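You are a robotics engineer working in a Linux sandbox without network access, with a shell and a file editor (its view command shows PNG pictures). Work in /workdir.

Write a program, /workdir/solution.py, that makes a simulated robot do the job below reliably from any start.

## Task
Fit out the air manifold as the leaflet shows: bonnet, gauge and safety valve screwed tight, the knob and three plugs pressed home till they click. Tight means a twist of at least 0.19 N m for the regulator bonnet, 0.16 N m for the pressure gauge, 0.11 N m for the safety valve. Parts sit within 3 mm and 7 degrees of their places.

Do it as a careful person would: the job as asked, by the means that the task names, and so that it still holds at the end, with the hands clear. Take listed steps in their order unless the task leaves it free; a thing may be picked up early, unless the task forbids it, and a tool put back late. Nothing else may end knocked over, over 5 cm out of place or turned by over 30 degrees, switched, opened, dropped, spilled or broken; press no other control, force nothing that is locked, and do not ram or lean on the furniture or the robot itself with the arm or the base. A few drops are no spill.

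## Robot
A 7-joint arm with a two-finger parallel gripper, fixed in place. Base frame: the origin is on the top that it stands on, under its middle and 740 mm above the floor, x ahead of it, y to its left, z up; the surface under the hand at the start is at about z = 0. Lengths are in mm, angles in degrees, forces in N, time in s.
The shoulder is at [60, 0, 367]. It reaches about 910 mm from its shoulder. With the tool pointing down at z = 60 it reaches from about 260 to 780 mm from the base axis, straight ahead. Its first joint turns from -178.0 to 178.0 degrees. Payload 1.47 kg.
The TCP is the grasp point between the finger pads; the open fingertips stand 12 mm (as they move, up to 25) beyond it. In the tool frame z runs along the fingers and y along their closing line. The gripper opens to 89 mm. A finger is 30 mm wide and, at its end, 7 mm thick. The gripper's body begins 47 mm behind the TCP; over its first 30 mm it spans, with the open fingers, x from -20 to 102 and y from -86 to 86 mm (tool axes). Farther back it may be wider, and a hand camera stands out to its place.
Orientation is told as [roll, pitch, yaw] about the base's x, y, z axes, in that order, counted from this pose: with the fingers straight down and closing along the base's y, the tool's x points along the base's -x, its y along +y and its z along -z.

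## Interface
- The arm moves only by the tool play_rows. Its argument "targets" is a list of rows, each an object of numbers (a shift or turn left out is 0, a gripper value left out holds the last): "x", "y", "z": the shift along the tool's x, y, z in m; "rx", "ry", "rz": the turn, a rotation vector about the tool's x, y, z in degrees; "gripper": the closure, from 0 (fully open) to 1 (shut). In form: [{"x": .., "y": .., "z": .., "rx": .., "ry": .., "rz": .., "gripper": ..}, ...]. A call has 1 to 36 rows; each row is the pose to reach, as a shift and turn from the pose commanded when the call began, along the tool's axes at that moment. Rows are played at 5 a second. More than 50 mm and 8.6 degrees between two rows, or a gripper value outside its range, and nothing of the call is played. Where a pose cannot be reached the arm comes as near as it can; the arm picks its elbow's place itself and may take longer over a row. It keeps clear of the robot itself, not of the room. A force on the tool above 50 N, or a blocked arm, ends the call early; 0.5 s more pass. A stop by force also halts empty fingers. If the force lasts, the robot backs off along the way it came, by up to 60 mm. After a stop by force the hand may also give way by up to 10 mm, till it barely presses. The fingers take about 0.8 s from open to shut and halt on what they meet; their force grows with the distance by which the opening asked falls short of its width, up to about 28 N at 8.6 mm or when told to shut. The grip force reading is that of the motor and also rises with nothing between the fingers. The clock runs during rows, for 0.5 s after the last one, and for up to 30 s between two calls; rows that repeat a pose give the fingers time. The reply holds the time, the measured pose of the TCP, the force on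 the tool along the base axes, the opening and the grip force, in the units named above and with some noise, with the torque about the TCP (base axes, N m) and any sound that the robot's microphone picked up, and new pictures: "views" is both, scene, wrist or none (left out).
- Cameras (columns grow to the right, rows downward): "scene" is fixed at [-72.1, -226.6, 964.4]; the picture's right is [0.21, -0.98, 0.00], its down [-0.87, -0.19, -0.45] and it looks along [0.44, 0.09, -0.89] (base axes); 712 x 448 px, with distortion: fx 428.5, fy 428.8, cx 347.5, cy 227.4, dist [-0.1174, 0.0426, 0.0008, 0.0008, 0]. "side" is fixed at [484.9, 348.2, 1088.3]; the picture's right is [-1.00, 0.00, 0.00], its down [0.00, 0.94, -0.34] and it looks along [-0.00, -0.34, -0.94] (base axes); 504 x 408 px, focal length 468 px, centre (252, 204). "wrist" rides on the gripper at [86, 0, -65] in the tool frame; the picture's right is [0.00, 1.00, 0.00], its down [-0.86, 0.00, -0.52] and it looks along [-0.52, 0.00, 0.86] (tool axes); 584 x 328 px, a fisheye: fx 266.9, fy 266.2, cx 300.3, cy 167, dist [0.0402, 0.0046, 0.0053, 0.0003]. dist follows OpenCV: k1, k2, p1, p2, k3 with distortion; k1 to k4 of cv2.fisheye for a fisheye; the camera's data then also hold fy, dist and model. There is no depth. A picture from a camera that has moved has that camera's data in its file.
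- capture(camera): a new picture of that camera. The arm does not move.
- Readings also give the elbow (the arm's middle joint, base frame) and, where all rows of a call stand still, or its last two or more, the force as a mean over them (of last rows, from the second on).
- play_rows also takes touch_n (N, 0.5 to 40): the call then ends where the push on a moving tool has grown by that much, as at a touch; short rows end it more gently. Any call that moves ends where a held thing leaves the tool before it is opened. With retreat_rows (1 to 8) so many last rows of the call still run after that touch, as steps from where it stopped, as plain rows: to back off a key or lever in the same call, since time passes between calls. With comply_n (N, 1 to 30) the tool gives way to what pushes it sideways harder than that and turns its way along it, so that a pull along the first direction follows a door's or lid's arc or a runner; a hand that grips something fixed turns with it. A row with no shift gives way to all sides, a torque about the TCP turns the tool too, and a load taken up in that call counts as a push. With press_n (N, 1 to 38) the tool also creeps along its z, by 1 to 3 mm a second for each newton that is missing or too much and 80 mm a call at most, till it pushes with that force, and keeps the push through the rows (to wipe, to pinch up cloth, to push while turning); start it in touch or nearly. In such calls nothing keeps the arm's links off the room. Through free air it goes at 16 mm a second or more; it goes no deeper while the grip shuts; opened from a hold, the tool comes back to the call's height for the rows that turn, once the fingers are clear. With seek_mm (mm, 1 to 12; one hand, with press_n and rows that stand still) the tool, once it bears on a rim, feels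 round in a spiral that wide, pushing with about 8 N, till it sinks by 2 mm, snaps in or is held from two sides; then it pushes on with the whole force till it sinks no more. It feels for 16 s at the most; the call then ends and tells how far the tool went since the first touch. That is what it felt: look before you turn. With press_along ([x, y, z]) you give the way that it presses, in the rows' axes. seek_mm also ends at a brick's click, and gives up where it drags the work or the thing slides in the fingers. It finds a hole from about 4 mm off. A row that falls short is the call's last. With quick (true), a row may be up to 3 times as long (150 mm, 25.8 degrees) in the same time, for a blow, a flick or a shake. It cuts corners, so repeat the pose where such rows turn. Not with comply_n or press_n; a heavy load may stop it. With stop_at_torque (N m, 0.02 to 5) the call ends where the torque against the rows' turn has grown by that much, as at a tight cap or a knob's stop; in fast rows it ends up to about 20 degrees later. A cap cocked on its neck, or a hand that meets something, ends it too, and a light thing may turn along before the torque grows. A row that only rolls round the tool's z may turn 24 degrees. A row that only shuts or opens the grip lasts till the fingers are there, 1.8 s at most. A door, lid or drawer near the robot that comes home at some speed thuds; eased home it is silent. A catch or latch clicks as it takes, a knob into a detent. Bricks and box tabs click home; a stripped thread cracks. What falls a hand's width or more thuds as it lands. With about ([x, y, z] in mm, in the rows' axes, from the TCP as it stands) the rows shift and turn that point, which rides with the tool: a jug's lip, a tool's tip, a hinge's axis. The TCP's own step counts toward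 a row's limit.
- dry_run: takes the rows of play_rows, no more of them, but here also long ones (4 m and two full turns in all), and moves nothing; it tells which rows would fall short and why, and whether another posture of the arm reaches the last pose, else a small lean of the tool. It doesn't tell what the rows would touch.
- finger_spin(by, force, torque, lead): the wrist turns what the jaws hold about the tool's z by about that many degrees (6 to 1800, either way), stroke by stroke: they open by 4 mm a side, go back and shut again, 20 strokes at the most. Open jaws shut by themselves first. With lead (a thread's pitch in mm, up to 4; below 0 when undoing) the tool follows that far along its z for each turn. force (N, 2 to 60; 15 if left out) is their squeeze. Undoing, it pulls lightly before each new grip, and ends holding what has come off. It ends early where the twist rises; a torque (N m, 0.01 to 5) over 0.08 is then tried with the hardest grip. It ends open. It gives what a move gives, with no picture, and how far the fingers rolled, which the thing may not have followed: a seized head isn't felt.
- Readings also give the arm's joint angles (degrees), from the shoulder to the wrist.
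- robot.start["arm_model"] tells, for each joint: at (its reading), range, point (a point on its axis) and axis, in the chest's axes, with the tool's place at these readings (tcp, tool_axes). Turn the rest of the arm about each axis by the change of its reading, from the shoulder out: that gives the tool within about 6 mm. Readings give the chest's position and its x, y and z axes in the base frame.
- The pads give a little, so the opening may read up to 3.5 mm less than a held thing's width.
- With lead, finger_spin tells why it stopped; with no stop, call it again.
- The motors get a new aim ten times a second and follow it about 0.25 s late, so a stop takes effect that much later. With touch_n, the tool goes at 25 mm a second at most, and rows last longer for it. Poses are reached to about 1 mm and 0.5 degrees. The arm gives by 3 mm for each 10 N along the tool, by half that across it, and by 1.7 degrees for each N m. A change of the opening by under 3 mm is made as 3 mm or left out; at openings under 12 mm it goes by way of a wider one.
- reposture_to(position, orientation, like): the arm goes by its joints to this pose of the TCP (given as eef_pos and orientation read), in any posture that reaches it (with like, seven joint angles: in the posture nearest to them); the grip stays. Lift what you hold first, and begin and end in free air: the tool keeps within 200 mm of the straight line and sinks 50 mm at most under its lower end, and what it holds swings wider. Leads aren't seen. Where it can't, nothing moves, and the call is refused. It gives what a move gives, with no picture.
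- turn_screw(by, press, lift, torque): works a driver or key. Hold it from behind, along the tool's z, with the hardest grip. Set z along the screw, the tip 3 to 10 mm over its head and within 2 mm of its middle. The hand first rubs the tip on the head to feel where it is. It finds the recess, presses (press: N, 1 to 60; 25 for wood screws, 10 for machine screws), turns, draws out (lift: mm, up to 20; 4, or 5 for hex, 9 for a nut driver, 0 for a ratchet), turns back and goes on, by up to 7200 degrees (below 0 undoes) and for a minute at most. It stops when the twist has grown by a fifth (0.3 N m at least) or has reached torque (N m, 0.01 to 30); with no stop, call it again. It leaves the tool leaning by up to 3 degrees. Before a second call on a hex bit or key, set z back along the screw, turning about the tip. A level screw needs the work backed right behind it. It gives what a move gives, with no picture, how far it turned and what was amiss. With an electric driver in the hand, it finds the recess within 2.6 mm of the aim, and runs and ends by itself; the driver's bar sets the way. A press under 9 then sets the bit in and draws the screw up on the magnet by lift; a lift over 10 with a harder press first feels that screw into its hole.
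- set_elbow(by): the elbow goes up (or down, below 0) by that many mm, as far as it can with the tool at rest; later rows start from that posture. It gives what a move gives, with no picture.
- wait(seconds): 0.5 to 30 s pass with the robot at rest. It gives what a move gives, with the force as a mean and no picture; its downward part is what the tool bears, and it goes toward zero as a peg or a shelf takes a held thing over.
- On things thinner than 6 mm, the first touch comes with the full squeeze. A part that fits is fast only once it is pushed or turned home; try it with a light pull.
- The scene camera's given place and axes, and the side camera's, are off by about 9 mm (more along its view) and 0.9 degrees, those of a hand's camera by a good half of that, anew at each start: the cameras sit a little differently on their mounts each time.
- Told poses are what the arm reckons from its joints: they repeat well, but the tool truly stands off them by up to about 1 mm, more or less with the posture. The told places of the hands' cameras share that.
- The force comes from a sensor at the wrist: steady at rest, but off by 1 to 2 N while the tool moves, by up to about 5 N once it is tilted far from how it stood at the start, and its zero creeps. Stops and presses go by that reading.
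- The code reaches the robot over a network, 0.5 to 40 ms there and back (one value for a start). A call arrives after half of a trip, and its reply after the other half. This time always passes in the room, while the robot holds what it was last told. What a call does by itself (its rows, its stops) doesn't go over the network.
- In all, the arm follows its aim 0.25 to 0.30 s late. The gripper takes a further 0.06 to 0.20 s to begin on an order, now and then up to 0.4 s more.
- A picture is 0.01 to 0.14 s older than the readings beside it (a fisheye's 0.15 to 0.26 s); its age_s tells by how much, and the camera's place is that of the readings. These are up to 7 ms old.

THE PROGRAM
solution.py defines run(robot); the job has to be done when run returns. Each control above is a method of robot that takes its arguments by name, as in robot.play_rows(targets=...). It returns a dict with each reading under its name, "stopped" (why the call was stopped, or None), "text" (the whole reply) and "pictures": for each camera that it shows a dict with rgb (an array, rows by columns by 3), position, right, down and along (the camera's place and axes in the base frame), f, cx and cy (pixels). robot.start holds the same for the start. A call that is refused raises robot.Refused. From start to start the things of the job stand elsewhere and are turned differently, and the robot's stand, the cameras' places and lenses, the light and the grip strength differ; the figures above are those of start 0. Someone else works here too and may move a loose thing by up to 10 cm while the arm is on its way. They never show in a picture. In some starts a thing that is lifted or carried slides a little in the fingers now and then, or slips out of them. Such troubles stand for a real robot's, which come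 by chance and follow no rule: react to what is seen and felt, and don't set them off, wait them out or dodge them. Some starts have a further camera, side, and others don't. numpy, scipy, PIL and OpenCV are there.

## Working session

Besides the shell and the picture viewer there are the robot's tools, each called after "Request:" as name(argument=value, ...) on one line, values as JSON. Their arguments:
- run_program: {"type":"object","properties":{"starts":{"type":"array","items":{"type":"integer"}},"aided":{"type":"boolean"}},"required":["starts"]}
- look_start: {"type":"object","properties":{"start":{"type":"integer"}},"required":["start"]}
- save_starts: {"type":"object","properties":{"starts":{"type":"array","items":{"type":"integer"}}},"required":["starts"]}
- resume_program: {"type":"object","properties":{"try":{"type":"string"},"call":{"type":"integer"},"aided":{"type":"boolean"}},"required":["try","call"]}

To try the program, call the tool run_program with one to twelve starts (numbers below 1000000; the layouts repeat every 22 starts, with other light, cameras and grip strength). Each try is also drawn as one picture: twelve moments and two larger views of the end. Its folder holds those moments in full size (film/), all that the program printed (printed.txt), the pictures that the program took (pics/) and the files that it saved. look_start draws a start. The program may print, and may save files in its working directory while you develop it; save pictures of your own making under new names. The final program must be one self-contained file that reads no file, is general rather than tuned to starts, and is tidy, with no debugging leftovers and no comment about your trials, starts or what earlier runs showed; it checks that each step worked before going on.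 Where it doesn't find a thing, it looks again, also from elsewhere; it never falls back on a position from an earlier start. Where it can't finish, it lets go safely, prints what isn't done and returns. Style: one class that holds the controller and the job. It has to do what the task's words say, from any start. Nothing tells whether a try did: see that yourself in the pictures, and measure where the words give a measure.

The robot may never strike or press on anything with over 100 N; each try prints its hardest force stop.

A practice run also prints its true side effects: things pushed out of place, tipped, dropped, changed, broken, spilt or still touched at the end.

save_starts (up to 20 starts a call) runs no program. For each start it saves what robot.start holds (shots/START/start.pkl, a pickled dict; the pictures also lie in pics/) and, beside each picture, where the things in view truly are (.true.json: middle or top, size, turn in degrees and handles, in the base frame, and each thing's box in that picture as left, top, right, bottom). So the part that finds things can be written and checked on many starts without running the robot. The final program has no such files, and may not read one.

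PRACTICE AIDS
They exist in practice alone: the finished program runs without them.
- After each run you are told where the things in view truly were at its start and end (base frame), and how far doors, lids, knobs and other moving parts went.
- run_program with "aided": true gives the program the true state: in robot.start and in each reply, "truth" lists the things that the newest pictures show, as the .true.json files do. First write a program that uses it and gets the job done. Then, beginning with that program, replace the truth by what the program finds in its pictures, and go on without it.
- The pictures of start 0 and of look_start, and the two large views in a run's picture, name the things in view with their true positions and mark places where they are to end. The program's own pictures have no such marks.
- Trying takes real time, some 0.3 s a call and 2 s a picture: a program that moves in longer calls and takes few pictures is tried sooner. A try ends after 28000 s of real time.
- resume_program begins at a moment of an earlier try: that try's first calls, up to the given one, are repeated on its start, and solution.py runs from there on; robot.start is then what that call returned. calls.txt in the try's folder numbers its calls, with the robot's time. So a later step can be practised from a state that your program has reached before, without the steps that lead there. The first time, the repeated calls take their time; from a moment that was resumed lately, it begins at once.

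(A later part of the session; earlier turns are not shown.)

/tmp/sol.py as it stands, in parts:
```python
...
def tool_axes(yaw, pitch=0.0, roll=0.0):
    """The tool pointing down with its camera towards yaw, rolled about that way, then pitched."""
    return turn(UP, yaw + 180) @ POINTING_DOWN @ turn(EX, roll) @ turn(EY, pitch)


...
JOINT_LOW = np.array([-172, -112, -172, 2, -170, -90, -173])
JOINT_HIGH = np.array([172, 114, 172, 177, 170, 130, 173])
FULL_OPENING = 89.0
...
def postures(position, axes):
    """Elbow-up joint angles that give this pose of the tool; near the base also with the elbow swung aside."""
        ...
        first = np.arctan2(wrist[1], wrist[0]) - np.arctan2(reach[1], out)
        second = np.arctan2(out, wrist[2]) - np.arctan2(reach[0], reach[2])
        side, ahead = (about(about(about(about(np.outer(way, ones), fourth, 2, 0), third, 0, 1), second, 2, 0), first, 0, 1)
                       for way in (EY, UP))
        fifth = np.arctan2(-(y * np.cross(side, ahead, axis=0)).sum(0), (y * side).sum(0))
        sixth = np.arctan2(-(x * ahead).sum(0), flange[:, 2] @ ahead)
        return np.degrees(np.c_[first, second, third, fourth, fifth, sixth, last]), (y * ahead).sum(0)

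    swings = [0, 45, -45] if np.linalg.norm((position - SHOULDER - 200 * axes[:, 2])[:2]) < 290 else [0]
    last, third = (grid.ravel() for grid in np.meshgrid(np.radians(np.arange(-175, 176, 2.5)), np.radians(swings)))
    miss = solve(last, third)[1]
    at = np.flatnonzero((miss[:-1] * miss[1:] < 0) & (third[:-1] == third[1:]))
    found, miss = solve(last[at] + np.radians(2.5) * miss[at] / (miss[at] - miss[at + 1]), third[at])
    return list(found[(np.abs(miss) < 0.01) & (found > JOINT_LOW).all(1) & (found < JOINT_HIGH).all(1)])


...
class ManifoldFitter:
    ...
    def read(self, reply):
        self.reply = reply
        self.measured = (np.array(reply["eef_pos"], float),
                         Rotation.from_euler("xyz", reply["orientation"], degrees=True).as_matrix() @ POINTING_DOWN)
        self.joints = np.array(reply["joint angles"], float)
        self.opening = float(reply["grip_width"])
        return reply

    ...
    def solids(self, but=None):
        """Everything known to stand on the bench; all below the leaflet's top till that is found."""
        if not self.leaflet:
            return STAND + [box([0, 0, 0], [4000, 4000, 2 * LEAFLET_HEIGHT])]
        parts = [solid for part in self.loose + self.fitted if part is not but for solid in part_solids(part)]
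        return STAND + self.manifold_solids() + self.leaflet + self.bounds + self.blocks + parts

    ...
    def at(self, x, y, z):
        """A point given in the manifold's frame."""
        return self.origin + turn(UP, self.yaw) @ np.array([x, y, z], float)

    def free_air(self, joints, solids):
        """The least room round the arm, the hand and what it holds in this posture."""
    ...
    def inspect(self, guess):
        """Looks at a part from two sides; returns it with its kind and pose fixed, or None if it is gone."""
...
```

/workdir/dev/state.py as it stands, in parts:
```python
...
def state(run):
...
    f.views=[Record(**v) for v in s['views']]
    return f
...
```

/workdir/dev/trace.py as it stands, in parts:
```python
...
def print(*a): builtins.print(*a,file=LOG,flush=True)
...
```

```bash
cd /workdir && cat src/f_plan.py src/g_hands.py src/h_job.py
```

```text
    # ------------------------------------------------------------------------------ planning

    def approach(self, grip, middle, axes, solids, lift=None):
        """How the hand can come to hold a part here and leave again, straight up if lift is given."""
        position = middle - axes @ grip.held.middle
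        here = postures(position, axes)
        if not here:
            return None
        rooms, ample = [], 2.5 if lift else 6
        for slack in (14, 9, 5):
            points, on_finger = closing_points(grip.width, slack)
            points, margins = position + points @ axes.T, np.where(on_finger, 0, 5) + bool(lift)
            if (points[:, 2] - 1.6 * margins).min() < 1:
                return None
            gap = (clearance(points, solids, 12) - margins).min()
            rooms.append((min(gap, slack / 2, ample), slack, points, margins))
            if gap > min(slack / 2 - 2, ample) or gap < -slack / 2:
                break
        room, slack, points, margins = max(rooms, key=lambda entry: entry[0])
        if room < 1.2:
            return None
        carried = position + np.vstack([shape for shape, _ in part_shapes(grip.held)]) @ axes.T
        snug = clearance(carried, solids, 2).min() - 0.7
        for way in [UP] if lift else [UP, unit(UP - axes[:, 2]), -axes[:, 2]]:
            length = lift or 60
            if any((clearance(points + way * part * length, solids, 9) - margins).min() < min(room, 3) - 0.3
                   or (not lift and clearance(carried + way * part * length, solids, 2).min() < snug)
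                   for part in (0.15, 0.35, 0.65, 1)):
                continue
            options = [(self.strain(joints) + self.strain(low) + 0.1 * self.effort(joints), joints, low)
                       for joints in postures(position + way * length, axes) for low in here
                       if np.abs(joints - low).max() < 35]
            for cost, joints, low in sorted(options, key=lambda option: option[0]):
                if min(arm_gap(low, points[::7], solids), arm_gap(joints, points[::7] + way * length, solids)) > 8:
                    return Record(position=position, axes=axes, way=way * length, joints=joints,
                                  opening=grip.width + slack, cost=cost + 8 * (ample - room))
        return None

    def free_spots(self, part, solids):
        """A few spots, within easy reach, where there is room to set a part down."""
        spots = np.array([self.at(x, self.side * y, 0) for x in range(-330, 460, 20) for y in range(-230, 200, 20)])
        room = np.minimum(clearance(spots + 15 * UP, solids, 150), clearance(spots + 80 * UP, solids, 150))
        costs = np.abs(np.linalg.norm(spots, axis=1) - 470) / 6 + np.linalg.norm(spots - part.middle, axis=1) / 40 \
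            + (150 - room) / 3 + np.where(room < 45, np.inf, 0)
        chosen = []
        while len(chosen) < 4 and np.isfinite(costs.min()):
            chosen.append((spots[costs.argmin()], costs.min()))
            costs[np.linalg.norm(spots - chosen[-1][0], axis=1) < 70] = np.inf
        return chosen

    def fit_for_standing(self, part, solids):
        """Whether a lying part can be taken with a grip that lets it be stood up."""
        axes = tool_axes(bearing(part.axis) + 180, 50)
        start, end, radius, _ = SECTIONS[part.kind][HOLDS[part.kind][0]]
        grip = Record(held=part_at(part.kind, pad_spot(-axes[2], min(part.middle[2] - 3, 7), 2 * radius), axes.T @ part.axis),
                      width=2 * radius)
        reach = self.approach(grip, along(part, end), axes, solids)
        return reach is not None and reach.cost < 50

    def drop_for(self, grip, goal, solids):
        """The best way to bring a held part to one of a goal's spots."""
        options = []
        for pitched in pitches_for(grip, goal.rise):
            points = goal.spots[0][0] + (closing_points(grip.width, 9)[0] - grip.held.middle) @ pitched.T
            fall = max(0, 1.3 - points[:, 2].min())
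            if fall > (5 if goal.rise < 45 else 0) or (goal.core and clearance(points, goal.core, 3).min() < 2.2):
                continue
            for (middle, cost), spin in itertools.product(goal.spots, range(0, 360, 15 if goal.lift else 30)):
                middle, cost = middle + fall * UP, cost + 8 * fall
                axes = turn(UP, spin) @ pitched
                options += [(cost + self.strain(joints) + 0.1 * self.effort(joints), middle, axes)
                            for joints in sorted(postures(middle - axes @ grip.held.middle, axes), key=self.strain)[:1]]
        found = []
        for cost, middle, axes in sorted(options, key=lambda option: option[0])[:40]:
            drop = self.approach(grip, middle, axes, solids, goal.lift)
            placed = part_at(grip.held.kind, middle, axes @ grip.held.axis)
            if drop and (goal.rise > 45 or self.fit_for_standing(placed, solids)):
                drop.part, drop.final, drop.cost = placed, goal.lift is not None, drop.cost + cost
                found.append(drop)
                if len(found) > 3:
                    break
        return min(found, key=lambda drop: drop.cost, default=None)

    def goals_for(self, part, place, solids):
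        """Where a part may go, best first: into its place if one is given, upright on the bench, or lying there."""
        goals, spots = [], self.free_spots(part, solids)
        if place is not None:
            entered = FEET[part.kind][1]
            core = [rod(place, place + BODY_TOP * UP, BODY_WIDTH / 2)] + \
                [solid for solid in solids if solid[6] and np.linalg.norm((solid[:3] - place)[:2]) < 3]
            goals.append(Record(rise=90, spots=[(place + UP * (entered + length_of(part.kind) / 2), 0)], core=core,
                                lift=max(50, max(solid[2] + solid[5] for solid in core) - entered + 25),
                                slant=62 if part.kind in SLENDER else 0))
        for rise in [90] * (part.kind not in SLENDER) + [min(RESTS[part.kind], key=abs)]:
            if spots:
                goals.append(Record(rise=rise, lift=None, slant=180, core=None,
                                    spots=[(resting(part.kind, spot, 0, rise).middle, cost) for spot, cost in spots]))
        return goals

    def plan(self, part, place, patience):
        """A grip for a part, the way to take it, and the way to put it in its place or down again."""
        solids = self.solids(but=part)
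        grips = [*grips_across(part), *grips_lengthwise(part)]
        for grip, (middle, axes) in itertools.product(grips, self.bad_grips):
            grip.cost += 50 * (np.linalg.norm(part.middle - middle) < 10 and np.trace(axes.T @ grip.axes) > 2.92)
        grips.sort(key=lambda grip: grip.cost)
        picks, best = {}, (np.inf, None)
        for rank, goal in enumerate(self.goals_for(part, place, solids)):
            drops = {}
            for index, grip in enumerate(grips):
                key = (grip.width, *np.round(np.r_[grip.held.middle, 50 * grip.held.axis]))
                if grip.cost + rank * patience > best[0] - 15:
                    break
                if abs(grip.slant or 0) > goal.slant or not pitches_for(grip, goal.rise) or not drops.get(key, True):
                    continue
                if index not in picks:
                    picks[index] = self.approach(grip, part.middle, grip.axes, solids)
                if picks[index] and key not in drops:
                    drops[key] = clear_of_hand(grip) and self.drop_for(grip, goal, solids)
                if picks[index] and drops[key]:
                    cost = rank * patience + grip.cost + picks[index].cost + drops[key].cost
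                    best = min(best, (cost, (grip, picks[index], drops[key])), key=lambda entry: entry[0])
                    if sum(map(bool, drops.values())) > 11:
                        break
        if not best[1]:
            raise RuntimeError(f"no grip fits the {part.kind}")
        return best[1]

    def upright_postures(self, position, opening, solids):
        """The hand pointing down at a position, turned in steps: (joints, room round the hand)."""
        options = [joints for yaw in (0, 120, 240) for joints in postures(position, tool_axes(yaw))]
        if not options:
            raise RuntimeError("the manifold is out of reach")
        arm, points = min(options, key=lambda joints: self.strain(np.r_[joints[:6], 0]))[:6], hand_points(round(opening))[0]
        turned = [np.r_[arm, last] for last in range(-165, 166, 5)]
        return [(joints, clearance(position + points @ forward(joints)[1].T, solids, 15).min()) for joints in turned]

    # ------------------------------------------------------------------------------ handling

    def arrive(self, joints, opening=None):
        """Travels to the posture from which the hand goes down."""
        route = self.route_to(joints)
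        if not route:
            raise RuntimeError("there is no way there")
        self.travel(route)
        if opening is not None:
            self.grip(opening)
        self.way_out = self.position

    def leave(self):
        """Goes back to where the hand came down from."""
        if self.way_out is not None:
            self.move(self.way_out, step=10)
        self.way_out = None

    def sink(self, position, force=3, step=1.5):
        """Goes gently towards a position till it bears on something; tells whether it does."""
        for _ in range(8):
            start = self.position
            if self.feel(position, force, step):
                if np.linalg.norm(self.position - start) < 1.5:
                    return True
            elif np.linalg.norm(self.position - position) < 0.1:
                break
        return False

    def last_look(self, part):
        """The shift and turn that a picture from just above adds to a part's pose."""
        view = self.alone(self.snap(), part)
        if match(view, part) < -0.3:
            raise RuntimeError(f"the {part.kind} is no longer there")
        fits = []
        for views in ([view], part.views + [view]):
            score = scorer(views, part.middle, reach_of([part.kind]))
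            fits.append(climb(lambda v: score(part_shapes(part_at(part.kind, part.middle + [*v[:2], 0], turn(UP, v[2]) @ part.axis))),
                              np.zeros(3), [1, 1, 3])[0])
        if np.linalg.norm(fits[0][:2]) > 5 and match(view, part) < 0.7 * part.match:
            raise RuntimeError(f"the {part.kind} has moved")
        return np.r_[fits[1][:2], 0], turn(UP, fits[1][2] * (abs(part.axis[2]) < 0.9))

    def take(self, part, grip, pick):
        """Picks up a loose part."""
        self.bad_grips.append((part.middle, grip.axes))
        self.arrive(pick.joints, pick.opening)
        shift, swing = self.last_look(part)
        position = part.middle + shift + swing @ (pick.position - part.middle)
        self.move(position + pick.way * 0.9, swing @ pick.axes)
        if self.feel(position + pick.way * 0.15, 6) or self.feel(position, 4, 2):
            if np.linalg.norm(self.position - position) > 3:
                raise RuntimeError(f"the fingers met something beside the {part.kind}")
            self.move(self.position + 0.7 * UP)
        self.grip(0)
        if not (5 if grip.slant is None else grip.width - 2.5) < self.opening < grip.width + 2:
            raise RuntimeError(f"the fingers closed on {self.opening} mm, which is not the {part.kind}")
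        self.loose = [other for other in self.loose if other is not part]
        self.hold, self.way_out = grip, self.position + pick.way
        self.way_back = Record(**vars(pick), part=part)
        self.leave()
        self.check_hold()
        self.bad_grips.pop()

    def check_hold(self):
        if self.opening < 5:
            kind, self.hold = self.hold.held.kind, None
            raise RuntimeError(f"the {kind} has slipped out")

    def let_go(self, drop):
        self.grip(drop.opening)
        self.hold = None
        self.leave()

    def put_down(self, drop):
        """Sets the held part down on the bench."""
        self.arrive(drop.joints)
        self.check_hold()
        if not self.feel(drop.position + 8 * unit(drop.way), 4):
            self.sink(drop.position - 4 * UP)
        if self.position[2] - drop.position[2] > 15:
            raise RuntimeError("something is in the way on the bench")
        self.let_go(drop)
        drop.part.sight, drop.part.match = 0.5, 1.0
        self.loose.append(drop.part)

    def put_in(self, drop):
        """Feels the held part into its place and lets go."""
        kind = drop.part.kind
        depth = FEET[kind][0] - FEET[kind][1]
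        self.arrive(drop.joints)
        self.check_hold()
        self.feel(drop.position + (depth + 4) * UP, 3, 4)
        offsets, heights = [5 * heading(self.yaw)] * (kind in ("gauge", "valve")) + PROBES, []
        for offset in offsets:
            heights.append(self.probe(drop.position + offset, depth, kind))
            if heights[-1] < max(heights) - 0.65 * depth or (depth > 5 and heights[-1] < 0.3 * depth):
                break
            if len(heights) > 7 and min(heights) < np.median(heights) - 0.45 * depth:
                self.probe(drop.position + offsets[np.argmin(heights)], depth, kind)
                break
        else:
            raise RuntimeError(f"the {kind} does not go in")
        self.way_out = self.position + drop.way
        self.let_go(drop)

    def probe(self, position, depth, kind):
        """Lifts the held part clear of its place and tries it at a position; returns how far above that it stops."""
        lifted = self.position + max(2, position[2] + depth + 3 - self.position[2]) * UP
        if np.linalg.norm((position - lifted)[:2]) > 0.1:
            self.play([(lifted, self.axes)] * 2 + [(np.r_[position[:2], lifted[2]], self.axes)])
        if not self.sink(position - 7 * UP):
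            raise RuntimeError(f"the {kind} finds nothing to rest on")
        if self.measured[0][2] > position[2] + depth + 8:
            raise RuntimeError(f"something is in the {kind}'s place")
        if kind == "plug":
            self.feel(self.position - 14 * UP, 10, 1.5)
        return self.measured[0][2] - position[2]

    # ------------------------------------------------------------------------------ fastening

    def stand_over(self, part, tip, opening, lift):
        """Brings the upright hand over a fitted part; returns the tool's position with its tips at this height."""
        position = along(part, tip) + fingertip(opening) * UP
        options = self.upright_postures(position, opening, self.solids(but=part))
        joints = min(options, key=lambda option: self.effort(option[0]) - 40 * min(option[1], 8))[0]
        self.hover(position + lift * UP, joints, opening)
        return position

    def hover(self, position, like, opening):
        options = postures(position, forward(like)[1])
        if not options:
            raise RuntimeError("the manifold is out of reach")
        self.arrive(min(options, key=lambda joints: np.abs(joints - like).max()), opening)

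    def touch_top(self, part):
        """Touches a fitted part with the shut fingertips; returns how far it stands above its home."""
        position = self.stand_over(part, length_of(part.kind), 0, 40)
        if not self.feel(position + (FEET[part.kind][1] - FEET[part.kind][2] + 3) * UP, 3, 4):
            self.sink(position - 6 * UP)
        return self.measured[0][2] - position[2]

    def press(self, part, force):
        """Presses the part under the shut fingertips; tells whether it has clicked home."""
        start = self.position
        self.feel(start - 35 * UP, force, 1)
        clicked = any(sound in self.reply["text"].partition("heard")[2] for sound in ("snap", "click"))
        self.move(start + 3 * UP, step=5)
        self.sink(start - 15 * UP)
        excess = self.measured[0][2] - fingertip(0) - along(part, length_of(part.kind))[2]
        return -2.5 < excess < (2.5 if clicked or part.kind == "plug" else 0.6)

    def twist(self, angle, step=20, lead=PITCH, **options):
        """Turns the hand clockwise, following a thread; returns how far it turned and whether it was stopped."""
        start, axes = self.position, self.axes
        angles = np.linspace(0, angle, int(np.ceil(abs(angle) / step)) + 1)[1:]
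        rows = [{"rz": float(part), "z": float(lead * part / 360000)} for part in angles]
        stopped = self.send(rows, start - lead * angle / 360 * UP, axes @ turn(UP, angle), **options)
        if stopped and "torque" not in stopped:
            raise RuntimeError(stopped)
        if stopped:
            angle = (bearing(axes[:, 0]) - bearing(self.axes[:, 0]) + 10) % 360 - 10
            self.position, self.axes = start - lead * angle / 360 * UP, axes @ turn(UP, angle)
        return angle, bool(stopped)

    def torque(self, count=3):
        """The twist on the tool against a clockwise turn, as the mean of a few readings."""
        return np.mean([self.read(self.robot.wait(seconds=0.5))["ft_torque"][2] for _ in range(count)])

    def screw(self, part, excess):
        """Screws in a part that stands so far above its home, stroke by stroke; returns the last twist."""
        start, end, radius, _ = SECTIONS[part.kind][HOLDS[part.kind][0]]
        opening, wanted = 2 * radius + 10, 1.5 * TIGHT[part.kind]
        lowest = along(part, max(start + 4, end - 24)) + fingertip(2 * radius) * UP
        options = self.upright_postures(lowest, opening, self.solids(but=part))
        runs = itertools.groupby(options, lambda option: option[1] > 3.5)
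        arc = max(([joints for joints, _ in run] for free, run in runs if free), key=len, default=[])[:55]
        if len(arc) < 5:
            raise RuntimeError(f"there is no room to turn the {part.kind}")
        span, needed = arc[-1][6] - arc[0][6], max(0, excess) / PITCH * 360
        self.hover(lowest + (length_of(part.kind) - start + 25) * UP, arc[0], opening)
        if self.feel(lowest + max(0, excess) * UP, 5):
            raise RuntimeError(f"the fingers met something beside the {part.kind}")
        zero, stroke, seated, twists = self.torque(), None, False, [0]
        while needed > -720 and twists[-1] < wanted and len(twists) < 60:
            if stroke is None:
                self.grip(0)
                if abs(self.opening - 2 * radius) > 4:
                    raise RuntimeError(f"the {part.kind} is not between the fingers")
                stroke = 0
            if seated:
                angle = self.twist(4)[0]
                twists.append(self.torque(3 if twists[-1] > wanted / 2 else 1) - zero)
                seated = len(twists) < 5 or max(twists[-4:]) > 0.06
            elif needed > 270:
                angle, seated = self.twist(min(span - stroke, needed - 240), stop_at_torque=0.09)
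            else:
                angle, seated = self.twist(span - stroke, 8, stop_at_torque=0.07)
            needed, stroke = needed - angle, stroke + angle
            if span - stroke < 4 and twists[-1] < wanted:
                self.grip(opening)
                self.twist(-stroke, lead=0)
                self.move(lowest + max(0, needed) / 360 * PITCH * UP)
                stroke = None
        self.grip(opening)
        return max(twists[-8:])

    # ------------------------------------------------------------------------------ the job

    def carry(self, part, x, patience=100):
        """Takes a part and puts it in its place, or down on the bench where it needs a new grip."""
        grip, pick, drop = self.plan(part, self.at(x, 0, 0), patience)
        self.take(part, grip, pick)
        if not drop.final:
            return self.put_down(drop)
        try:
            self.put_in(drop)
        finally:
            self.fitted.append(standing(part.kind, self.at(x, 0, FEET[part.kind][2])))

    def bring(self, kind, x):
        """Finds a part and gets it into its place."""
        for count in range(1, 7):
            self.carry(self.find(kind, self.position), x, 100 * count)
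            if len(self.fitted) > self.done:
                return
        raise RuntimeError(f"the {kind} could not be stood up")

    def secure(self, part):
        """Checks by touch that the part which was put in last is in its place, and makes it fast."""
        missed, entered, home = FEET[part.kind]
        excess = self.touch_top(part)
        if not -2.5 < excess < entered - home + min(3, 0.6 * (missed - entered)):
            self.leave()
            self.fitted.pop()
            if abs(home + excess - missed) < 4:
                self.carry(standing(part.kind, along(part, excess)), STEPS[self.done][1])
            raise RuntimeError(f"the {part.kind} was not in its place")
        if part.kind in PRESSED and not (self.press(part, 35) or self.press(part, 40)):
            raise RuntimeError(f"the {part.kind} does not click home")
        self.leave()
        if part.kind in TIGHT:
            twist = self.screw(part, excess)
            self.leave()
            if twist < 1.15 * TIGHT[part.kind] or abs(self.touch_top(part)) > 1.5:
                raise RuntimeError(f"the {part.kind} is not screwed tight")
            self.leave()
        self.done += 1

    def clear_manifold(self):
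        """Moves parts away that could not be taken once others are fitted beside them."""
        for guess in list(self.loose):
            x, y, _ = (guess.middle - self.origin) @ turn(UP, self.yaw)
            last = max(index for index, (kind, _) in enumerate(STEPS) if kind == guess.kind)
            if last and -90 < x < 330 and abs(y) < 90 and self.hemmed_in(guess, last):
                for _ in range(3):
                    try:
                        part = self.find(guess.kind, guess.middle)
                        grip, pick, drop = self.plan(part, None, 100)
                        self.take(part, grip, pick)
                        self.put_down(drop)
                        break
                    except RuntimeError as trouble:
                        self.recover(trouble)

    def hemmed_in(self, part, index):
        """Whether a part could not go straight to its place after the steps before this one."""
        self.fitted = [standing(kind, self.at(x, 0, FEET[kind][2])) for kind, x in STEPS[:index]]
        try:
            return not self.plan(part, self.at(STEPS[index][1], 0, 0), 100)[2].final
        except RuntimeError:
            return True
        finally:
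            self.fitted = []

    def free_hand(self):
        """Gets the hand clear and empty after a step has failed."""
        if self.opening < 5:
            self.hold = None
        elif not self.hold and self.reply["grip_force"] > 8:
            self.grip(self.opening + 9)
        self.leave()
        if self.hold:
            held, solids = self.hold.held, self.solids()
            part = part_at(held.kind, self.position + self.axes @ held.middle, self.axes @ held.axis)
            drops = (self.drop_for(self.hold, goal, solids) for goal in self.goals_for(part, None, solids))
            self.put_down(next(filter(None, drops), None) or self.way_back)

    def recover(self, trouble):
        """Frees the hand; the top of an open stack is to be checked again."""
        print(f"Trying again: {trouble}.")
        for _ in range(3):
            with contextlib.suppress(RuntimeError):
                self.free_hand()
                break
        self.done = min(self.done, len(self.fitted))
        if 0 < self.done == len(self.fitted) <= len(STACKED):
            self.done -= 1

    def prepare(self):
        self.find_manifold()
        self.find_leaflet()
        self.calibrate()
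        self.survey()
        self.clear_manifold()

    def assemble(self):
        """Works through the leaflet's steps, trying each one again where it fails."""
        failures = [0] * len(STEPS)
        while self.done < len(STEPS):
            step = self.done
            try:
                if step < len(self.fitted):
                    self.secure(self.fitted[step])
                else:
                    if failures[step] % 3 == 2:
                        self.survey()
                    self.bring(*STEPS[step])
            except RuntimeError as trouble:
                self.recover(trouble)
                failures[step] += 1
                if failures[step] > 8:
                    raise

    def run(self):
        try:
            self.prepare()
            self.assemble()
            print("Done: the manifold is fitted out.")
        except RuntimeError as trouble:
            print(f"Not done: {', '.join(kind for kind, _ in STEPS[self.done:])} ({trouble}).")
        with contextlib.suppress(RuntimeError):
            if self.hold:
                self.feel(self.position * [1, 1, 0], 4, 10)
                self.grip(self.opening + 12)
            self.move(self.position + 60 * UP)


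def run(robot):
    ManifoldFitter(robot).run()
```

```bash
cd /workdir && cat dev/trace.py dev/rep.sh dev/state.py dev/sub.py dev/fake.py dev/mkresume.py dev/data.py; cat /tmp/t7.py; nproc; ls runs | tail -20
```

```text
# ---- dev tracing
import pickle, builtins, traceback, time as _t
LOG=open('log.txt','w'); np.set_printoptions(precision=1,suppress=True,linewidth=250)
def print(*a): builtins.print(*a,file=LOG,flush=True)
def _slim(v): return {k:x for k,x in vars(v).items() if k not in('tones','hidden','paints')}
def _fmt(x):
    if isinstance(x,Record):
        if hasattr(x,'kind'): return f"<{x.kind} {x.middle} ax{np.round(x.axis*100).astype(int)} m{getattr(x,'match',0):.2f}>"
        if hasattr(x,'slant'): return f"<grip sl{x.slant} w{x.width} c{x.cost:.0f} tipH{(np.array([0,0,fingertip(x.width)])-along(x.held,0))@x.held.axis:.0f}>"
        if hasattr(x,'way'): return f"<{'final' if getattr(x,'final',0) else 'at'} {x.position} q{x.joints.round().astype(int)} op{x.opening} c{x.cost:.0f}>"
        return '<rec>'
    if isinstance(x,(tuple,list)): return '('+' '.join(map(_fmt,x))+')'
    if isinstance(x,float): return f'{x:.2f}'
    if isinstance(x,np.ndarray) and x.ndim>1: return 'R'
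    return str(x)
class Spy:
    def __init__(s,r): s.r=r; s.n=0; s.start=r.start; s.Refused=r.Refused; s.truth=r.start.get('truth'); s.t=0
    def __getattr__(s,k):
        def f(**a):
            try: o=getattr(s.r,k)(**a)
            except s.Refused as e: print('   REFUSED',k,e); raise
            s.n+=1; s.t=o.get('time_s',s.t)
            if s.t>LIMIT: raise TimeoutError('LIMIT')
            if k=='capture': s.truth=o.get('truth')
            txt=o['text']; heard=[l for l in txt.split('\n') if 'heard' in l]
            if heard or (o.get('stopped') and 'as much as was asked' not in o['stopped'] and 'amount asked' not in o['stopped']): print(f'   #{s.n} {k}',o.get('stopped'),heard,o.get('force'))
            return o
        return f
STATES={}; RESUME=None; FIRST=0; LIMIT=2200
def _state(f):
    st={k:v for k,v in vars(f).items() if k in('origin','yaw','mount_error','told_mount','side','leaflet','bounds','blocks')}
    for n in('loose','fitted'): st[n]=[{k:x for k,x in vars(p).items() if k!='views'} for p in getattr(f,n)]
    return pickle.loads(pickle.dumps(st))
class Dev(ManifoldFitter):
    def bring(s,kind,x):
        STATES.setdefault(STEPS.index((kind,x)),(s.robot.n,_state(s))); return super().bring(kind,x)
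    def twist(s,*a,**k):
        r=super().twist(*a,**k)
        if r[0]>0: LOG.write('%.0f%s '%(r[0],'!'*r[1]))
        return r
    def torque(s,*a):
        r=super().torque(*a); LOG.write('T%.2f '%r); return r
    def true(s,kind,p):
        T=[t for t in s.robot.truth or [] if t['name'].endswith(kind)]
        if T: t=min(T,key=lambda t:np.linalg.norm(t['centre']-p)); return f"TRUE {t['centre']} d{p-t['centre']} tilt {t['tilt']}"
        return ''
    def inspect(s,g):
        p=super().inspect(g)
        if p and s.robot.truth is not None: LOG.write(s.true(p.kind,p.middle)+' ')
        return p
    def check_hold(s):
        super().check_hold()
        if s.robot.truth is not None:
            v=s.snap(); h=s.hold.held; v.held=vars(h); v.truth=s.robot.truth; p=s.measured[0]+s.measured[1]@h.middle
            T=[t for t in s.robot.truth if t['name'].endswith(h.kind)]; et=np.degrees(np.arccos(np.clip((s.measured[1]@h.axis)[2],-1,1)))
            t=min(T,key=lambda t:np.linalg.norm(t['centre']-p)) if T else None
            if not t or np.linalg.norm(t['centre']-p)>2 or abs(t['tilt']-et)>2.5: print('    SLID w',s.opening,s.true(h.kind,p),'expect tilt %.0f'%et,'tool',(t['centre']-p)@s.measured[1] if t else '')
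    def probe(s,p,d,k):
        r=super().probe(p,d,k); LOG.write('p%.1f '%r); return r
    def sink(s,p,*a):
        r=super().sink(p,*a)
        if s.hold and s.hold.held.kind=='plug': LOG.write('s%.1f/'%(s.measured[0][2]-p[2]-7))
        return r
    def prepare(s):
        super().prepare()
        s.fitted=[standing(k,s.at(x,0,FEET[k][2])) for k,x in STEPS[:FIRST]]; s.done=FIRST
def _wrap(name):
    g=getattr(Dev,name)
    def f(s,*a,**k):
        n=s.robot.n
        try: r=g(s,*a,**k)
        except Exception as e: print(f'#{n} t{s.robot.t:.0f} {name}{_fmt(a)} RAISED {e!r}'); raise
        print(f'#{n}-{s.robot.n} t{s.robot.t:.0f} {name}{_fmt(a) if name not in("take","put_in","put_down","last_look") else ""} -> {_fmt(r)}'); return r
    setattr(Dev,name,f)
for _n in 'find_manifold find_leaflet calibrate survey inspect plan last_look take put_down put_in touch_top press screw bring secure hemmed_in'.split(): _wrap(_n)
def run(robot):
    spy=Spy(robot)
    if RESUME: spy.start={**robot.start,'pictures':spy.capture(camera='wrist')['pictures']}
    f=Dev(spy)
    try:
        if RESUME:
            import base64,zlib
            step,st=pickle.loads(zlib.decompress(base64.b64decode(RESUME))); vars(f).update(st)
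            f.loose,f.fitted=[[Record(**p) for p in st[n]] for n in('loose','fitted')]
            f.prepare=lambda:None; f.done=step
            if 'experiment' in globals(): experiment(f)
            else: f.run()
        else: f.run()
    except Exception: print(traceback.format_exc())
    finally:
        st=_state(f); st['views']=[_slim(v) for v in f.views]; pickle.dump(STATES,open('steps.pkl','wb'))
        pickle.dump(st,open('state.pkl','wb'))
        LOG.close(); builtins.print(''.join([l for l in open('log.txt') if l.startswith(('Not','Done')) or 'Error' in l and 'RAISED' not in l][-2:]),f'calls {f.robot.n} t {f.robot.t}')
#!/bin/bash
# short report of a batch: dev/rep.sh 024
for d in $(ls -d /workdir/runs/$1_start* | sort -V); do echo "== $(basename $d) $(tail -1 $d/calls.txt)"
grep -h 'Trying\|SLID\|REFUSED\|Not done\|Traceback\|stopped in\|heard' $d/log.txt | grep -v "heard: snap\|'heard: click" | cut -c1-${2:-170} | uniq -c | head -${3:-12}; done
import sys,pickle,glob
sys.path.insert(0,'/workdir/dev')
from fake import *
def state(run):
    s=pickle.load(open(glob.glob(f'/workdir/runs/{run}/state.pkl')[0],'rb')); f=ManifoldFitter.__new__(ManifoldFitter)
    vars(f).update(s); f.loose=[Record(**p) for p in s['loose']]; f.fitted=[Record(**p) for p in s.get('fitted',[])]; f.hold=None; f.bad_grips=[]; f.opening=89.
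    f.views=[Record(**v) for v in s['views']]
    return f
def ready(v):
    v.hidden=hidden_pixels(v,4); v.tones=tones(v); v.paints=paints(v); return v
def sub(p,*pairs):
    p='/workdir/'+p; s=open(p).read()
    for a,b in pairs:
        assert s.count(a)==1,(p,a,s.count(a)); s=s.replace(a,b)
    open(p,'w').write(s)
def cut(p,a,b,new):
    p='/workdir/'+p; s=open(p).read(); i=s.index(a); j=s.index(b,i) if b else len(s)
    open(p,'w').write(s[:i]+new+s[j:])
from data import *
def fake(D):
    f=ManifoldFitter.__new__(ManifoldFitter)
    f.origin,f.yaw,f.mount_error,f.told_mount=D.origin,D.yaw,D.mount_error,D.told_mount
    f.leaflet,f.bounds,f.blocks,f.loose,f.fitted=[],[],[],[],[]; f.hold=None; f.bad_grips=[]; f.opening=89.
    f.views=[v for v in D.views if v.tag in('find','high')]
    assert f.place_leaflet()
    f.blocks=fit_blocks([v for v in D.views if v.tag in('find','high','calib','survey')],f.at(122,0,0))
    return f
def world(S):
    W=pickle.load(open(f'/tmp/world{S}.pkl','rb')); f=ManifoldFitter.__new__(ManifoldFitter)
    vars(f).update(W); f.loose=[Record(**p) for p in W['loose']]; f.fitted=[]; f.hold=None; f.bad_grips=[]; f.opening=89.; f.views=[]
    return f
def crop(v,c,parts=(),half=40,k=3,paint=False):
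    px=project(v,np.array(c,float)); s=v.focal[0]/np.linalg.norm(c-v.origin); z=k/s
    M=np.c_[np.eye(2)*z,half*k-px*z]
    im=cv2.warpAffine(paintpic(v) if paint else v.rgb[...,::-1].copy(),M,(2*half*k,)*2,flags=cv2.INTER_CUBIC)
    for p in parts:
        for pts,_ in part_shapes(p):
            cv2.polylines(im,[cv2.convexHull(np.int32((project(v,pts)*z+M[:,2])*16))],True,(255,255,0),1,cv2.LINE_AA,4)
    return im
import sys,glob,pickle,zlib,base64,subprocess
run,step=sys.argv[1],int(sys.argv[2]); d=glob.glob(f'/workdir/runs/{run}*')[0]
n,st=pickle.load(open(d+'/steps.pkl','rb'))[step]
subprocess.run(['/workdir/mk.sh','dev/trace.py '+' '.join(sys.argv[3:])])
open('/workdir/solution.py','a').write(f"\nRESUME={base64.b64encode(zlib.compress(pickle.dumps((step,st)))).decode()!r}\n")
print(d,'call',n)
import sys,glob,pickle,time; sys.path.insert(0,'/workdir')
import numpy as np
np.set_printoptions(precision=2,suppress=True,linewidth=200)
import glob as _g
SRC=''.join(open(f).read() for f in sorted(_g.glob('/workdir/src/*.py')))
open('/tmp/sol.py','w').write(SRC); sys.path.insert(0,'/tmp')
from sol import *
FILES={int(f.split('start')[1].split('/')[0]):f for f in glob.glob('/workdir/runs/01[456]_start*/data.pkl')}
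STARTS=sorted(FILES,key=lambda s:s%22)
def dataset(S,tags=None):
    D=Record(**pickle.load(open(FILES[S],'rb'))); D.views=[Record(**v) for v in D.views]
    if tags: D.views=[v for v in D.views if tags(v.tag)]
    for v in D.views: v.hidden=hidden_pixels(v,4); v.tones=tones(v); v.paints=paints(v)
    for t in D.truth: t['kind']=t['name'].split()[-1]; t['c']=np.array(t['centre'])
    return D
def at(D,x,y,z): return D.origin+turn(UP,D.yaw)@np.array([x,y,z],float)
def rectify(v,c,half,k,img=None):
    g=level_grid(c,half,1/k,c[2])[::-1]; uv=project(v,g).astype(np.float32)
    return cv2.remap(v.rgb[...,::-1].copy() if img is None else img,uv[...,0],uv[...,1],cv2.INTER_LINEAR)
def sheet(ims,n,f='/tmp/o.png'):
    ims=list(ims)
    while len(ims)%n: ims.append(ims[0]*0)
    cv2.imwrite(f,np.vstack([np.hstack(ims[i:i+n]) for i in range(0,len(ims),n)]))

PC=dict(yellow=(0,220,255),red=(0,0,255),green=(0,200,0),blue=(255,0,0),light=(255,255,255),dark=(255,0,255),brown=(0,90,160))
def paintpic(v):
    im=np.zeros(v.rgb.shape,np.float32)
    for k,c in PC.items(): im+=np.clip(v.paints[k],0,1)[...,None]*c
    im[v.hidden]=60
    return im.clip(0,255).astype(np.uint8)
import sys; sys.path.insert(0,'/workdir/dev')
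from fake import *
from multiprocessing import Pool
def one(S):
    f=world(S); f.joints=np.array([0,0,0,90,0,90,0.]); out=[]
    f.loose=[p for p in f.loose if p.sight>.15]
    for kind,x in STEPS:
        ps=[p for p in f.loose if p.kind==kind]
        if not ps: continue
        p=ps[0]; t0=time.time(); seq=[]; bad=False
        for n in range(4):
            try: g,pk,dr=f.plan(p,f.at(x,0,0),100*(n+1))
            except RuntimeError as e: seq.append('FAIL'); bad=True; break
            pit=lambda R:round(np.degrees(np.arcsin(R[2,0])))
            seq.append(f"[sl {g.slant} pitch {pit(pk.axes)}>{pit(dr.axes)} roll {np.degrees(np.arcsin(pk.axes[2,1])):.0f} op {pk.opening-g.width:.0f} c {g.cost:.0f},{pk.cost:.0f},{dr.cost:.0f} tipH {(np.array([0,0,fingertip(g.width)])-along(g.held,0))@g.held.axis:.0f}]")
            f.joints=dr.joints
            f.loose=[q for q in f.loose if q is not p]
            if dr.final: break
            p=dr.part; f.loose.append(p)
        else: bad=True
        f.fitted.append(standing(kind,f.at(x,0,FEET[kind][2])))
        if bad or len(seq)>2 or time.time()-t0>6 or pk.cost+dr.cost>110: out.append(f"  {kind} {ps[0].middle.round()} ax {ps[0].axis.round(1)} {time.time()-t0:.1f}s "+' '.join(seq))
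    return '\n'.join([f'S{S} L{S%22}']+out)
with Pool(2) as p:
    for r in p.imap(one,[int(a) for a in sys.argv[1:]] or STARTS): print(r,flush=True)
2
016_start39
016_start40
016_start41
016_start42
016_start43
017_start0
018_start0
019_start0
020_start0
021_start0
022_start0
023_start0
024_start0
024_start1
024_start2
024_start3
024_start4
024_start5
024_start6
024_start7
```

View /workdir/start0/pics/000_scene.png

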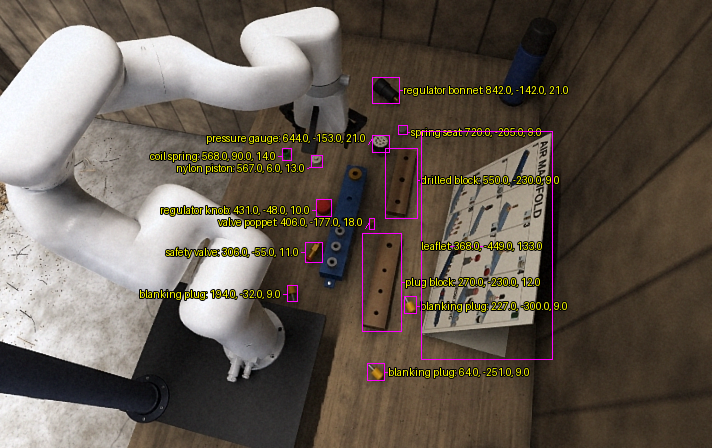

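```bash
cd /workdir && cat > /tmp/t8.py <<'E'
import sys; sys.path.insert(0,'/workdir/dev')
from state import *
import sol
f=state('024_start5'); print(f.origin,f.yaw,[f.at(x,0,0) for x in (0,70,130,175,215,255)])
f.opening=0.
so=f.solids()
for z in (85,100,125,150,180):
    p=f.at(255,0,z)
    for yaw in (0,120,240):
        for j in postures(p,tool_axes(yaw)): print(z,yaw,j.round(),round(f.free_air(j,so)))
E
python3 /tmp/t8.py; grep -n "joint angles" -r runs/024_start5/calls.txt | head -3; tail -30 runs/024_start5/log.txt | cut -c1-220
```

```text
[449.82 222.49  -0.46] 224.85366819333407 [array([449.82, 222.49,  -0.46]), array([400.2 , 173.12,  -0.46]), array([357.67, 130.8 ,  -0.46]), array([325.76,  99.06,  -0.46]), array([297.41,  70.85,  -0.46]), array([269.05,  42.64,  -0.46])]
85 0 [ -22.   16.   45.  154.  141.  -18. -120.] -4
85 0 [  45.   16.  -45.  154. -141.  -18.  143.] -4
85 120 [-22.  16.  45. 154. 141. -18. 120.] -4
85 120 [  45.   16.  -45.  154. -141.  -18.   23.] -4
85 240 [-22.  16.  45. 154. 141. -18.  -0.] -4
85 240 [  45.   16.  -45.  154. -141.  -18.  -97.] -4
100 0 [ -25.   13.   45.  153.  152.  -20. -134.] -4
100 0 [  48.   13.  -45.  153. -152.  -20.  157.] -4
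100 120 [-25.  13.  45. 153. 152. -20. 106.] -4
100 120 [  48.   13.  -45.  153. -152.  -20.   37.] -4
100 240 [-25.  13.  45. 153. 152. -20. -14.] -4
100 240 [  48.   13.  -45.  153. -152.  -20.  -83.] -4
125 0 [ -29.    7.   45.  151.  167.  -24. -153.] 16
125 120 [-29.   7.  45. 151. 167. -24.  87.] 16
125 120 [  52.    7.  -45.  151. -167.  -24.   56.] 16
125 240 [-29.   7.  45. 151. 167. -24. -33.] 16
125 240 [  52.    7.  -45.  151. -167.  -24.  -64.] 16
180 0 [-22. -51.  45. 175.  43.  54. -18.] -35
180 0 [ 45. -51. -45. 175. -43.  54.  41.] 30
180 120 [ -22.  -51.   45.  175.   43.   54. -138.] -35
180 120 [ 45. -51. -45. 175. -43.  54. -79.] 30
180 240 [-22. -51.  45. 175.  43.  54. 102.] -35
180 240 [ 45. -51. -45. 175. -43.  54. 161.] 30
s1.6/p-4.6 #190-201 t309 put_in -> None
#172-201 t309 bring(plug 255) -> None
#201 t309 touch_top(<plug [269.1  42.6  64.5] ax[  0   0 100] m0.00>) RAISED RuntimeError('the manifold is out of reach')
#201 t309 secure(<plug [269.1  42.6  64.5] ax[  0   0 100] m0.00>) RAISED RuntimeError('the manifold is out of reach')
Trying again: the manifold is out of reach.
#201 t309 touch_top(<plug [269.1  42.6  64.5] ax[  0   0 100] m0.00>) RAISED RuntimeError('the manifold is out of reach')
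#201 t309 secure(<plug [269.1  42.6  64.5] ax[  0   0 100] m0.00>) RAISED RuntimeError('the manifold is out of reach')
Trying again: the manifold is out of reach.
#201 t309 touch_top(<plug [269.1  42.6  64.5] ax[  0   0 100] m0.00>) RAISED RuntimeError('the manifold is out of reach')
#201 t309 secure(<plug [269.1  42.6  64.5] ax[  0   0 100] m0.00>) RAISED RuntimeError('the manifold is out of reach')
Trying again: the manifold is out of reach.
#201 t309 touch_top(<plug [269.1  42.6  64.5] ax[  0   0 100] m0.00>) RAISED RuntimeError('the manifold is out of reach')
#201 t309 secure(<plug [269.1  42.6  64.5] ax[  0   0 100] m0.00>) RAISED RuntimeError('the manifold is out of reach')
Trying again: the manifold is out of reach.
#201 t309 touch_top(<plug [269.1  42.6  64.5] ax[  0   0 100] m0.00>) RAISED RuntimeError('the manifold is out of reach')
#201 t309 secure(<plug [269.1  42.6  64.5] ax[  0   0 100] m0.00>) RAISED RuntimeError('the manifold is out of reach')
Trying again: the manifold is out of reach.
#201 t309 touch_top(<plug [269.1  42.6  64.5] ax[  0   0 100] m0.00>) RAISED RuntimeError('the manifold is out of reach')
#201 t309 secure(<plug [269.1  42.6  64.5] ax[  0   0 100] m0.00>) RAISED RuntimeError('the manifold is out of reach')
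Trying again: the manifold is out of reach.
#201 t309 touch_top(<plug [269.1  42.6  64.5] ax[  0   0 100] m0.00>) RAISED RuntimeError('the manifold is out of reach')
#201 t309 secure(<plug [269.1  42.6  64.5] ax[  0   0 100] m0.00>) RAISED RuntimeError('the manifold is out of reach')
Trying again: the manifold is out of reach.
#201 t309 touch_top(<plug [269.1  42.6  64.5] ax[  0   0 100] m0.00>) RAISED RuntimeError('the manifold is out of reach')
#201 t309 secure(<plug [269.1  42.6  64.5] ax[  0   0 100] m0.00>) RAISED RuntimeError('the manifold is out of reach')
Trying again: the manifold is out of reach.
#201 t309 touch_top(<plug [269.1  42.6  64.5] ax[  0   0 100] m0.00>) RAISED RuntimeError('the manifold is out of reach')
#201 t309 secure(<plug [269.1  42.6  64.5] ax[  0   0 100] m0.00>) RAISED RuntimeError('the manifold is out of reach')
Trying again: the manifold is out of reach.
Not done: plug (the manifold is out of reach).
```

```bash
cd /workdir && cat > /tmp/t8.py <<'E'
import sys; sys.path.insert(0,'/workdir/dev')
from state import *
import sol
src=open('/tmp/sol.py').read()
f=state('024_start5')
f.opening=0.
so=f.solids()
import inspect,textwrap
code=inspect.getsource(sol.postures).replace('[0, 45, -45]','SW')
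ns=dict(vars(sol)); ns['JOINT_HIGH']=np.array([172,114,172,179,170,130,173]); exec(code,ns)
f.fitted=f.fitted[:-1]; so=f.solids()
for z in (85,100,125,150,180):
    p=f.at(255,0,z)
    for sw in range(-135,136,15):
        ns['SW']=[sw]
        for j in ns['postures'](p,tool_axes(0)): print(z,j.round(),round(f.free_air(j,so)))
E
python3 /tmp/t8.py
```

```text
85 [ 78. -20. -90. 173. -72.  21.  59.] -1
85 [ 68.  -9. -75. 176. -54.  11.  47.] -1
85 [  70.   30.  -75.  161. -108.  -31.  109.] -1
85 [ 56.  -7. -60. 177. -43.   9.  39.] -1
85 [  57.   20.  -60.  157. -126.  -21.  127.] -1
85 [ 44.  -6. -45. 178. -34.   8.  33.] -1
85 [  45.   16.  -45.  154. -141.  -18.  143.] -1
85 [ 33.  -6. -30. 179. -24.   7.  27.] -1
85 [  33.   15.  -30.  152. -154.  -17.  159.] -1
85 [   1.   14.   15.  151.  167.  -16. -152.] -1
85 [ -10.   15.   30.  152.  154.  -17. -136.] -1
85 [ -9.  -6.  30. 179.  24.   7.  -4.] -1
85 [ -22.   16.   45.  154.  141.  -18. -120.] -1
85 [-21.  -6.  45. 178.  34.   8. -10.] -1
85 [ -34.   20.   60.  157.  126.  -21. -104.] -1
85 [-33.  -7.  60. 177.  43.   9. -16.] -1
85 [-47.  30.  75. 161. 108. -31. -85.] -1
85 [-45.  -9.  75. 176.  54.  11. -23.] -1
85 [-55. -20.  90. 173.  72.  21. -36.] -1
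100 [ 72. -56. -90. 173. -85.  56.  63.] 14
100 [ 64. -24. -75. 175. -65.  26.  53.] 14
100 [  71.   23.  -75.  158. -124.  -27.  125.] 14
100 [ 53. -17. -60. 177. -52.  19.  44.] 14
100 [  59.   16.  -60.  154. -141.  -22.  143.] 14
100 [ 42. -14. -45. 178. -40.  16.  36.] 14
100 [  48.   13.  -45.  153. -152.  -20.  157.] 14
100 [  36.   12.  -30.  151. -162.  -19.  170.] 14
100 [ -13.   12.   30.  151.  162.  -19. -147.] 14
100 [ -25.   13.   45.  153.  152.  -20. -134.] 14
100 [-19. -14.  45. 178.  40.  16. -13.] 14
100 [ -36.   16.   60.  154.  141.  -22. -120.] 14
100 [-30. -17.  60. 177.  52.  19. -21.] 14
100 [ -48.   23.   75.  158.  124.  -27. -102.] 14
100 [-41. -24.  75. 175.  65.  26. -30.] 14
100 [-49. -56.  90. 173.  85.  56. -40.] -79
125 [ 70. -97. -90. 173. -91.  97.  63.] 23
125 [ 63. -48. -75. 174. -70.  50.  56.] 23
125 [  76.   14.  -75.  153. -149.  -27.  153.] 23
125 [ 52. -33. -60. 176. -56.  35.  46.] 23
125 [  65.    9.  -60.  152. -160.  -25.  167.] 23
125 [ 41. -27. -45. 178. -42.  29.  38.] 23
125 [ -29.    7.   45.  151.  167.  -24. -153.] 23
125 [-18. -27.  45. 178.  42.  29. -15.] 23
125 [ -42.    9.   60.  152.  160.  -25. -144.] 23
125 [-29. -33.  60. 176.  56.  35. -23.] -5
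125 [ -53.   14.   75.  153.  149.  -27. -130.] 23
125 [-40. -48.  75. 174.  70.  50. -33.] -66
125 [-47. -97.  90. 173.  91.  97. -40.] -77
150 [ 65. -71. -75. 173. -73.  73.  59.] 30
150 [ 53. -48. -60. 176. -57.  50.  48.] 30
150 [ 42. -39. -45. 177. -43.  41.  39.] 30
150 [ 31. -35. -30. 179. -29.  36.  30.] 25
150 [ -8. -35.  30. 179.  29.  36.  -7.] 25
150 [-19. -39.  45. 177.  43.  41. -16.] -7
150 [-30. -48.  60. 176.  57.  50. -25.] -63
150 [-42. -71.  75. 173.  73.  73. -36.] -65
180 [116. -78. -75. 161. 108. -83. -82.] 26
180 [  78.  -10.  -60.  150.  165.  -36. -150.] 30
180 [ 58. -64. -60. 173. -57.  68.  52.] 30
180 [ 45. -51. -45. 175. -43.  54.  41.] 30
180 [ 33. -45. -30. 177. -29.  48.  31.] 26
180 [ 22. -42. -15. 178. -14.  45.  21.] 21
180 [ 12. -41.   0. 178.   0.  44.  12.] 19
180 [  1. -42.  15. 178.  14.  45.   2.] 21
180 [-10. -45.  30. 177.  29.  48.  -8.] 18
180 [-22. -51.  45. 175.  43.  54. -18.] -35
180 [-35. -64.  60. 173.  57.  68. -29.] -74
180 [ -55.  -10.   60.  150. -165.  -36.  173.] 30
180 [ -93.  -78.   75.  161. -108.  -83.  106.] 16
```

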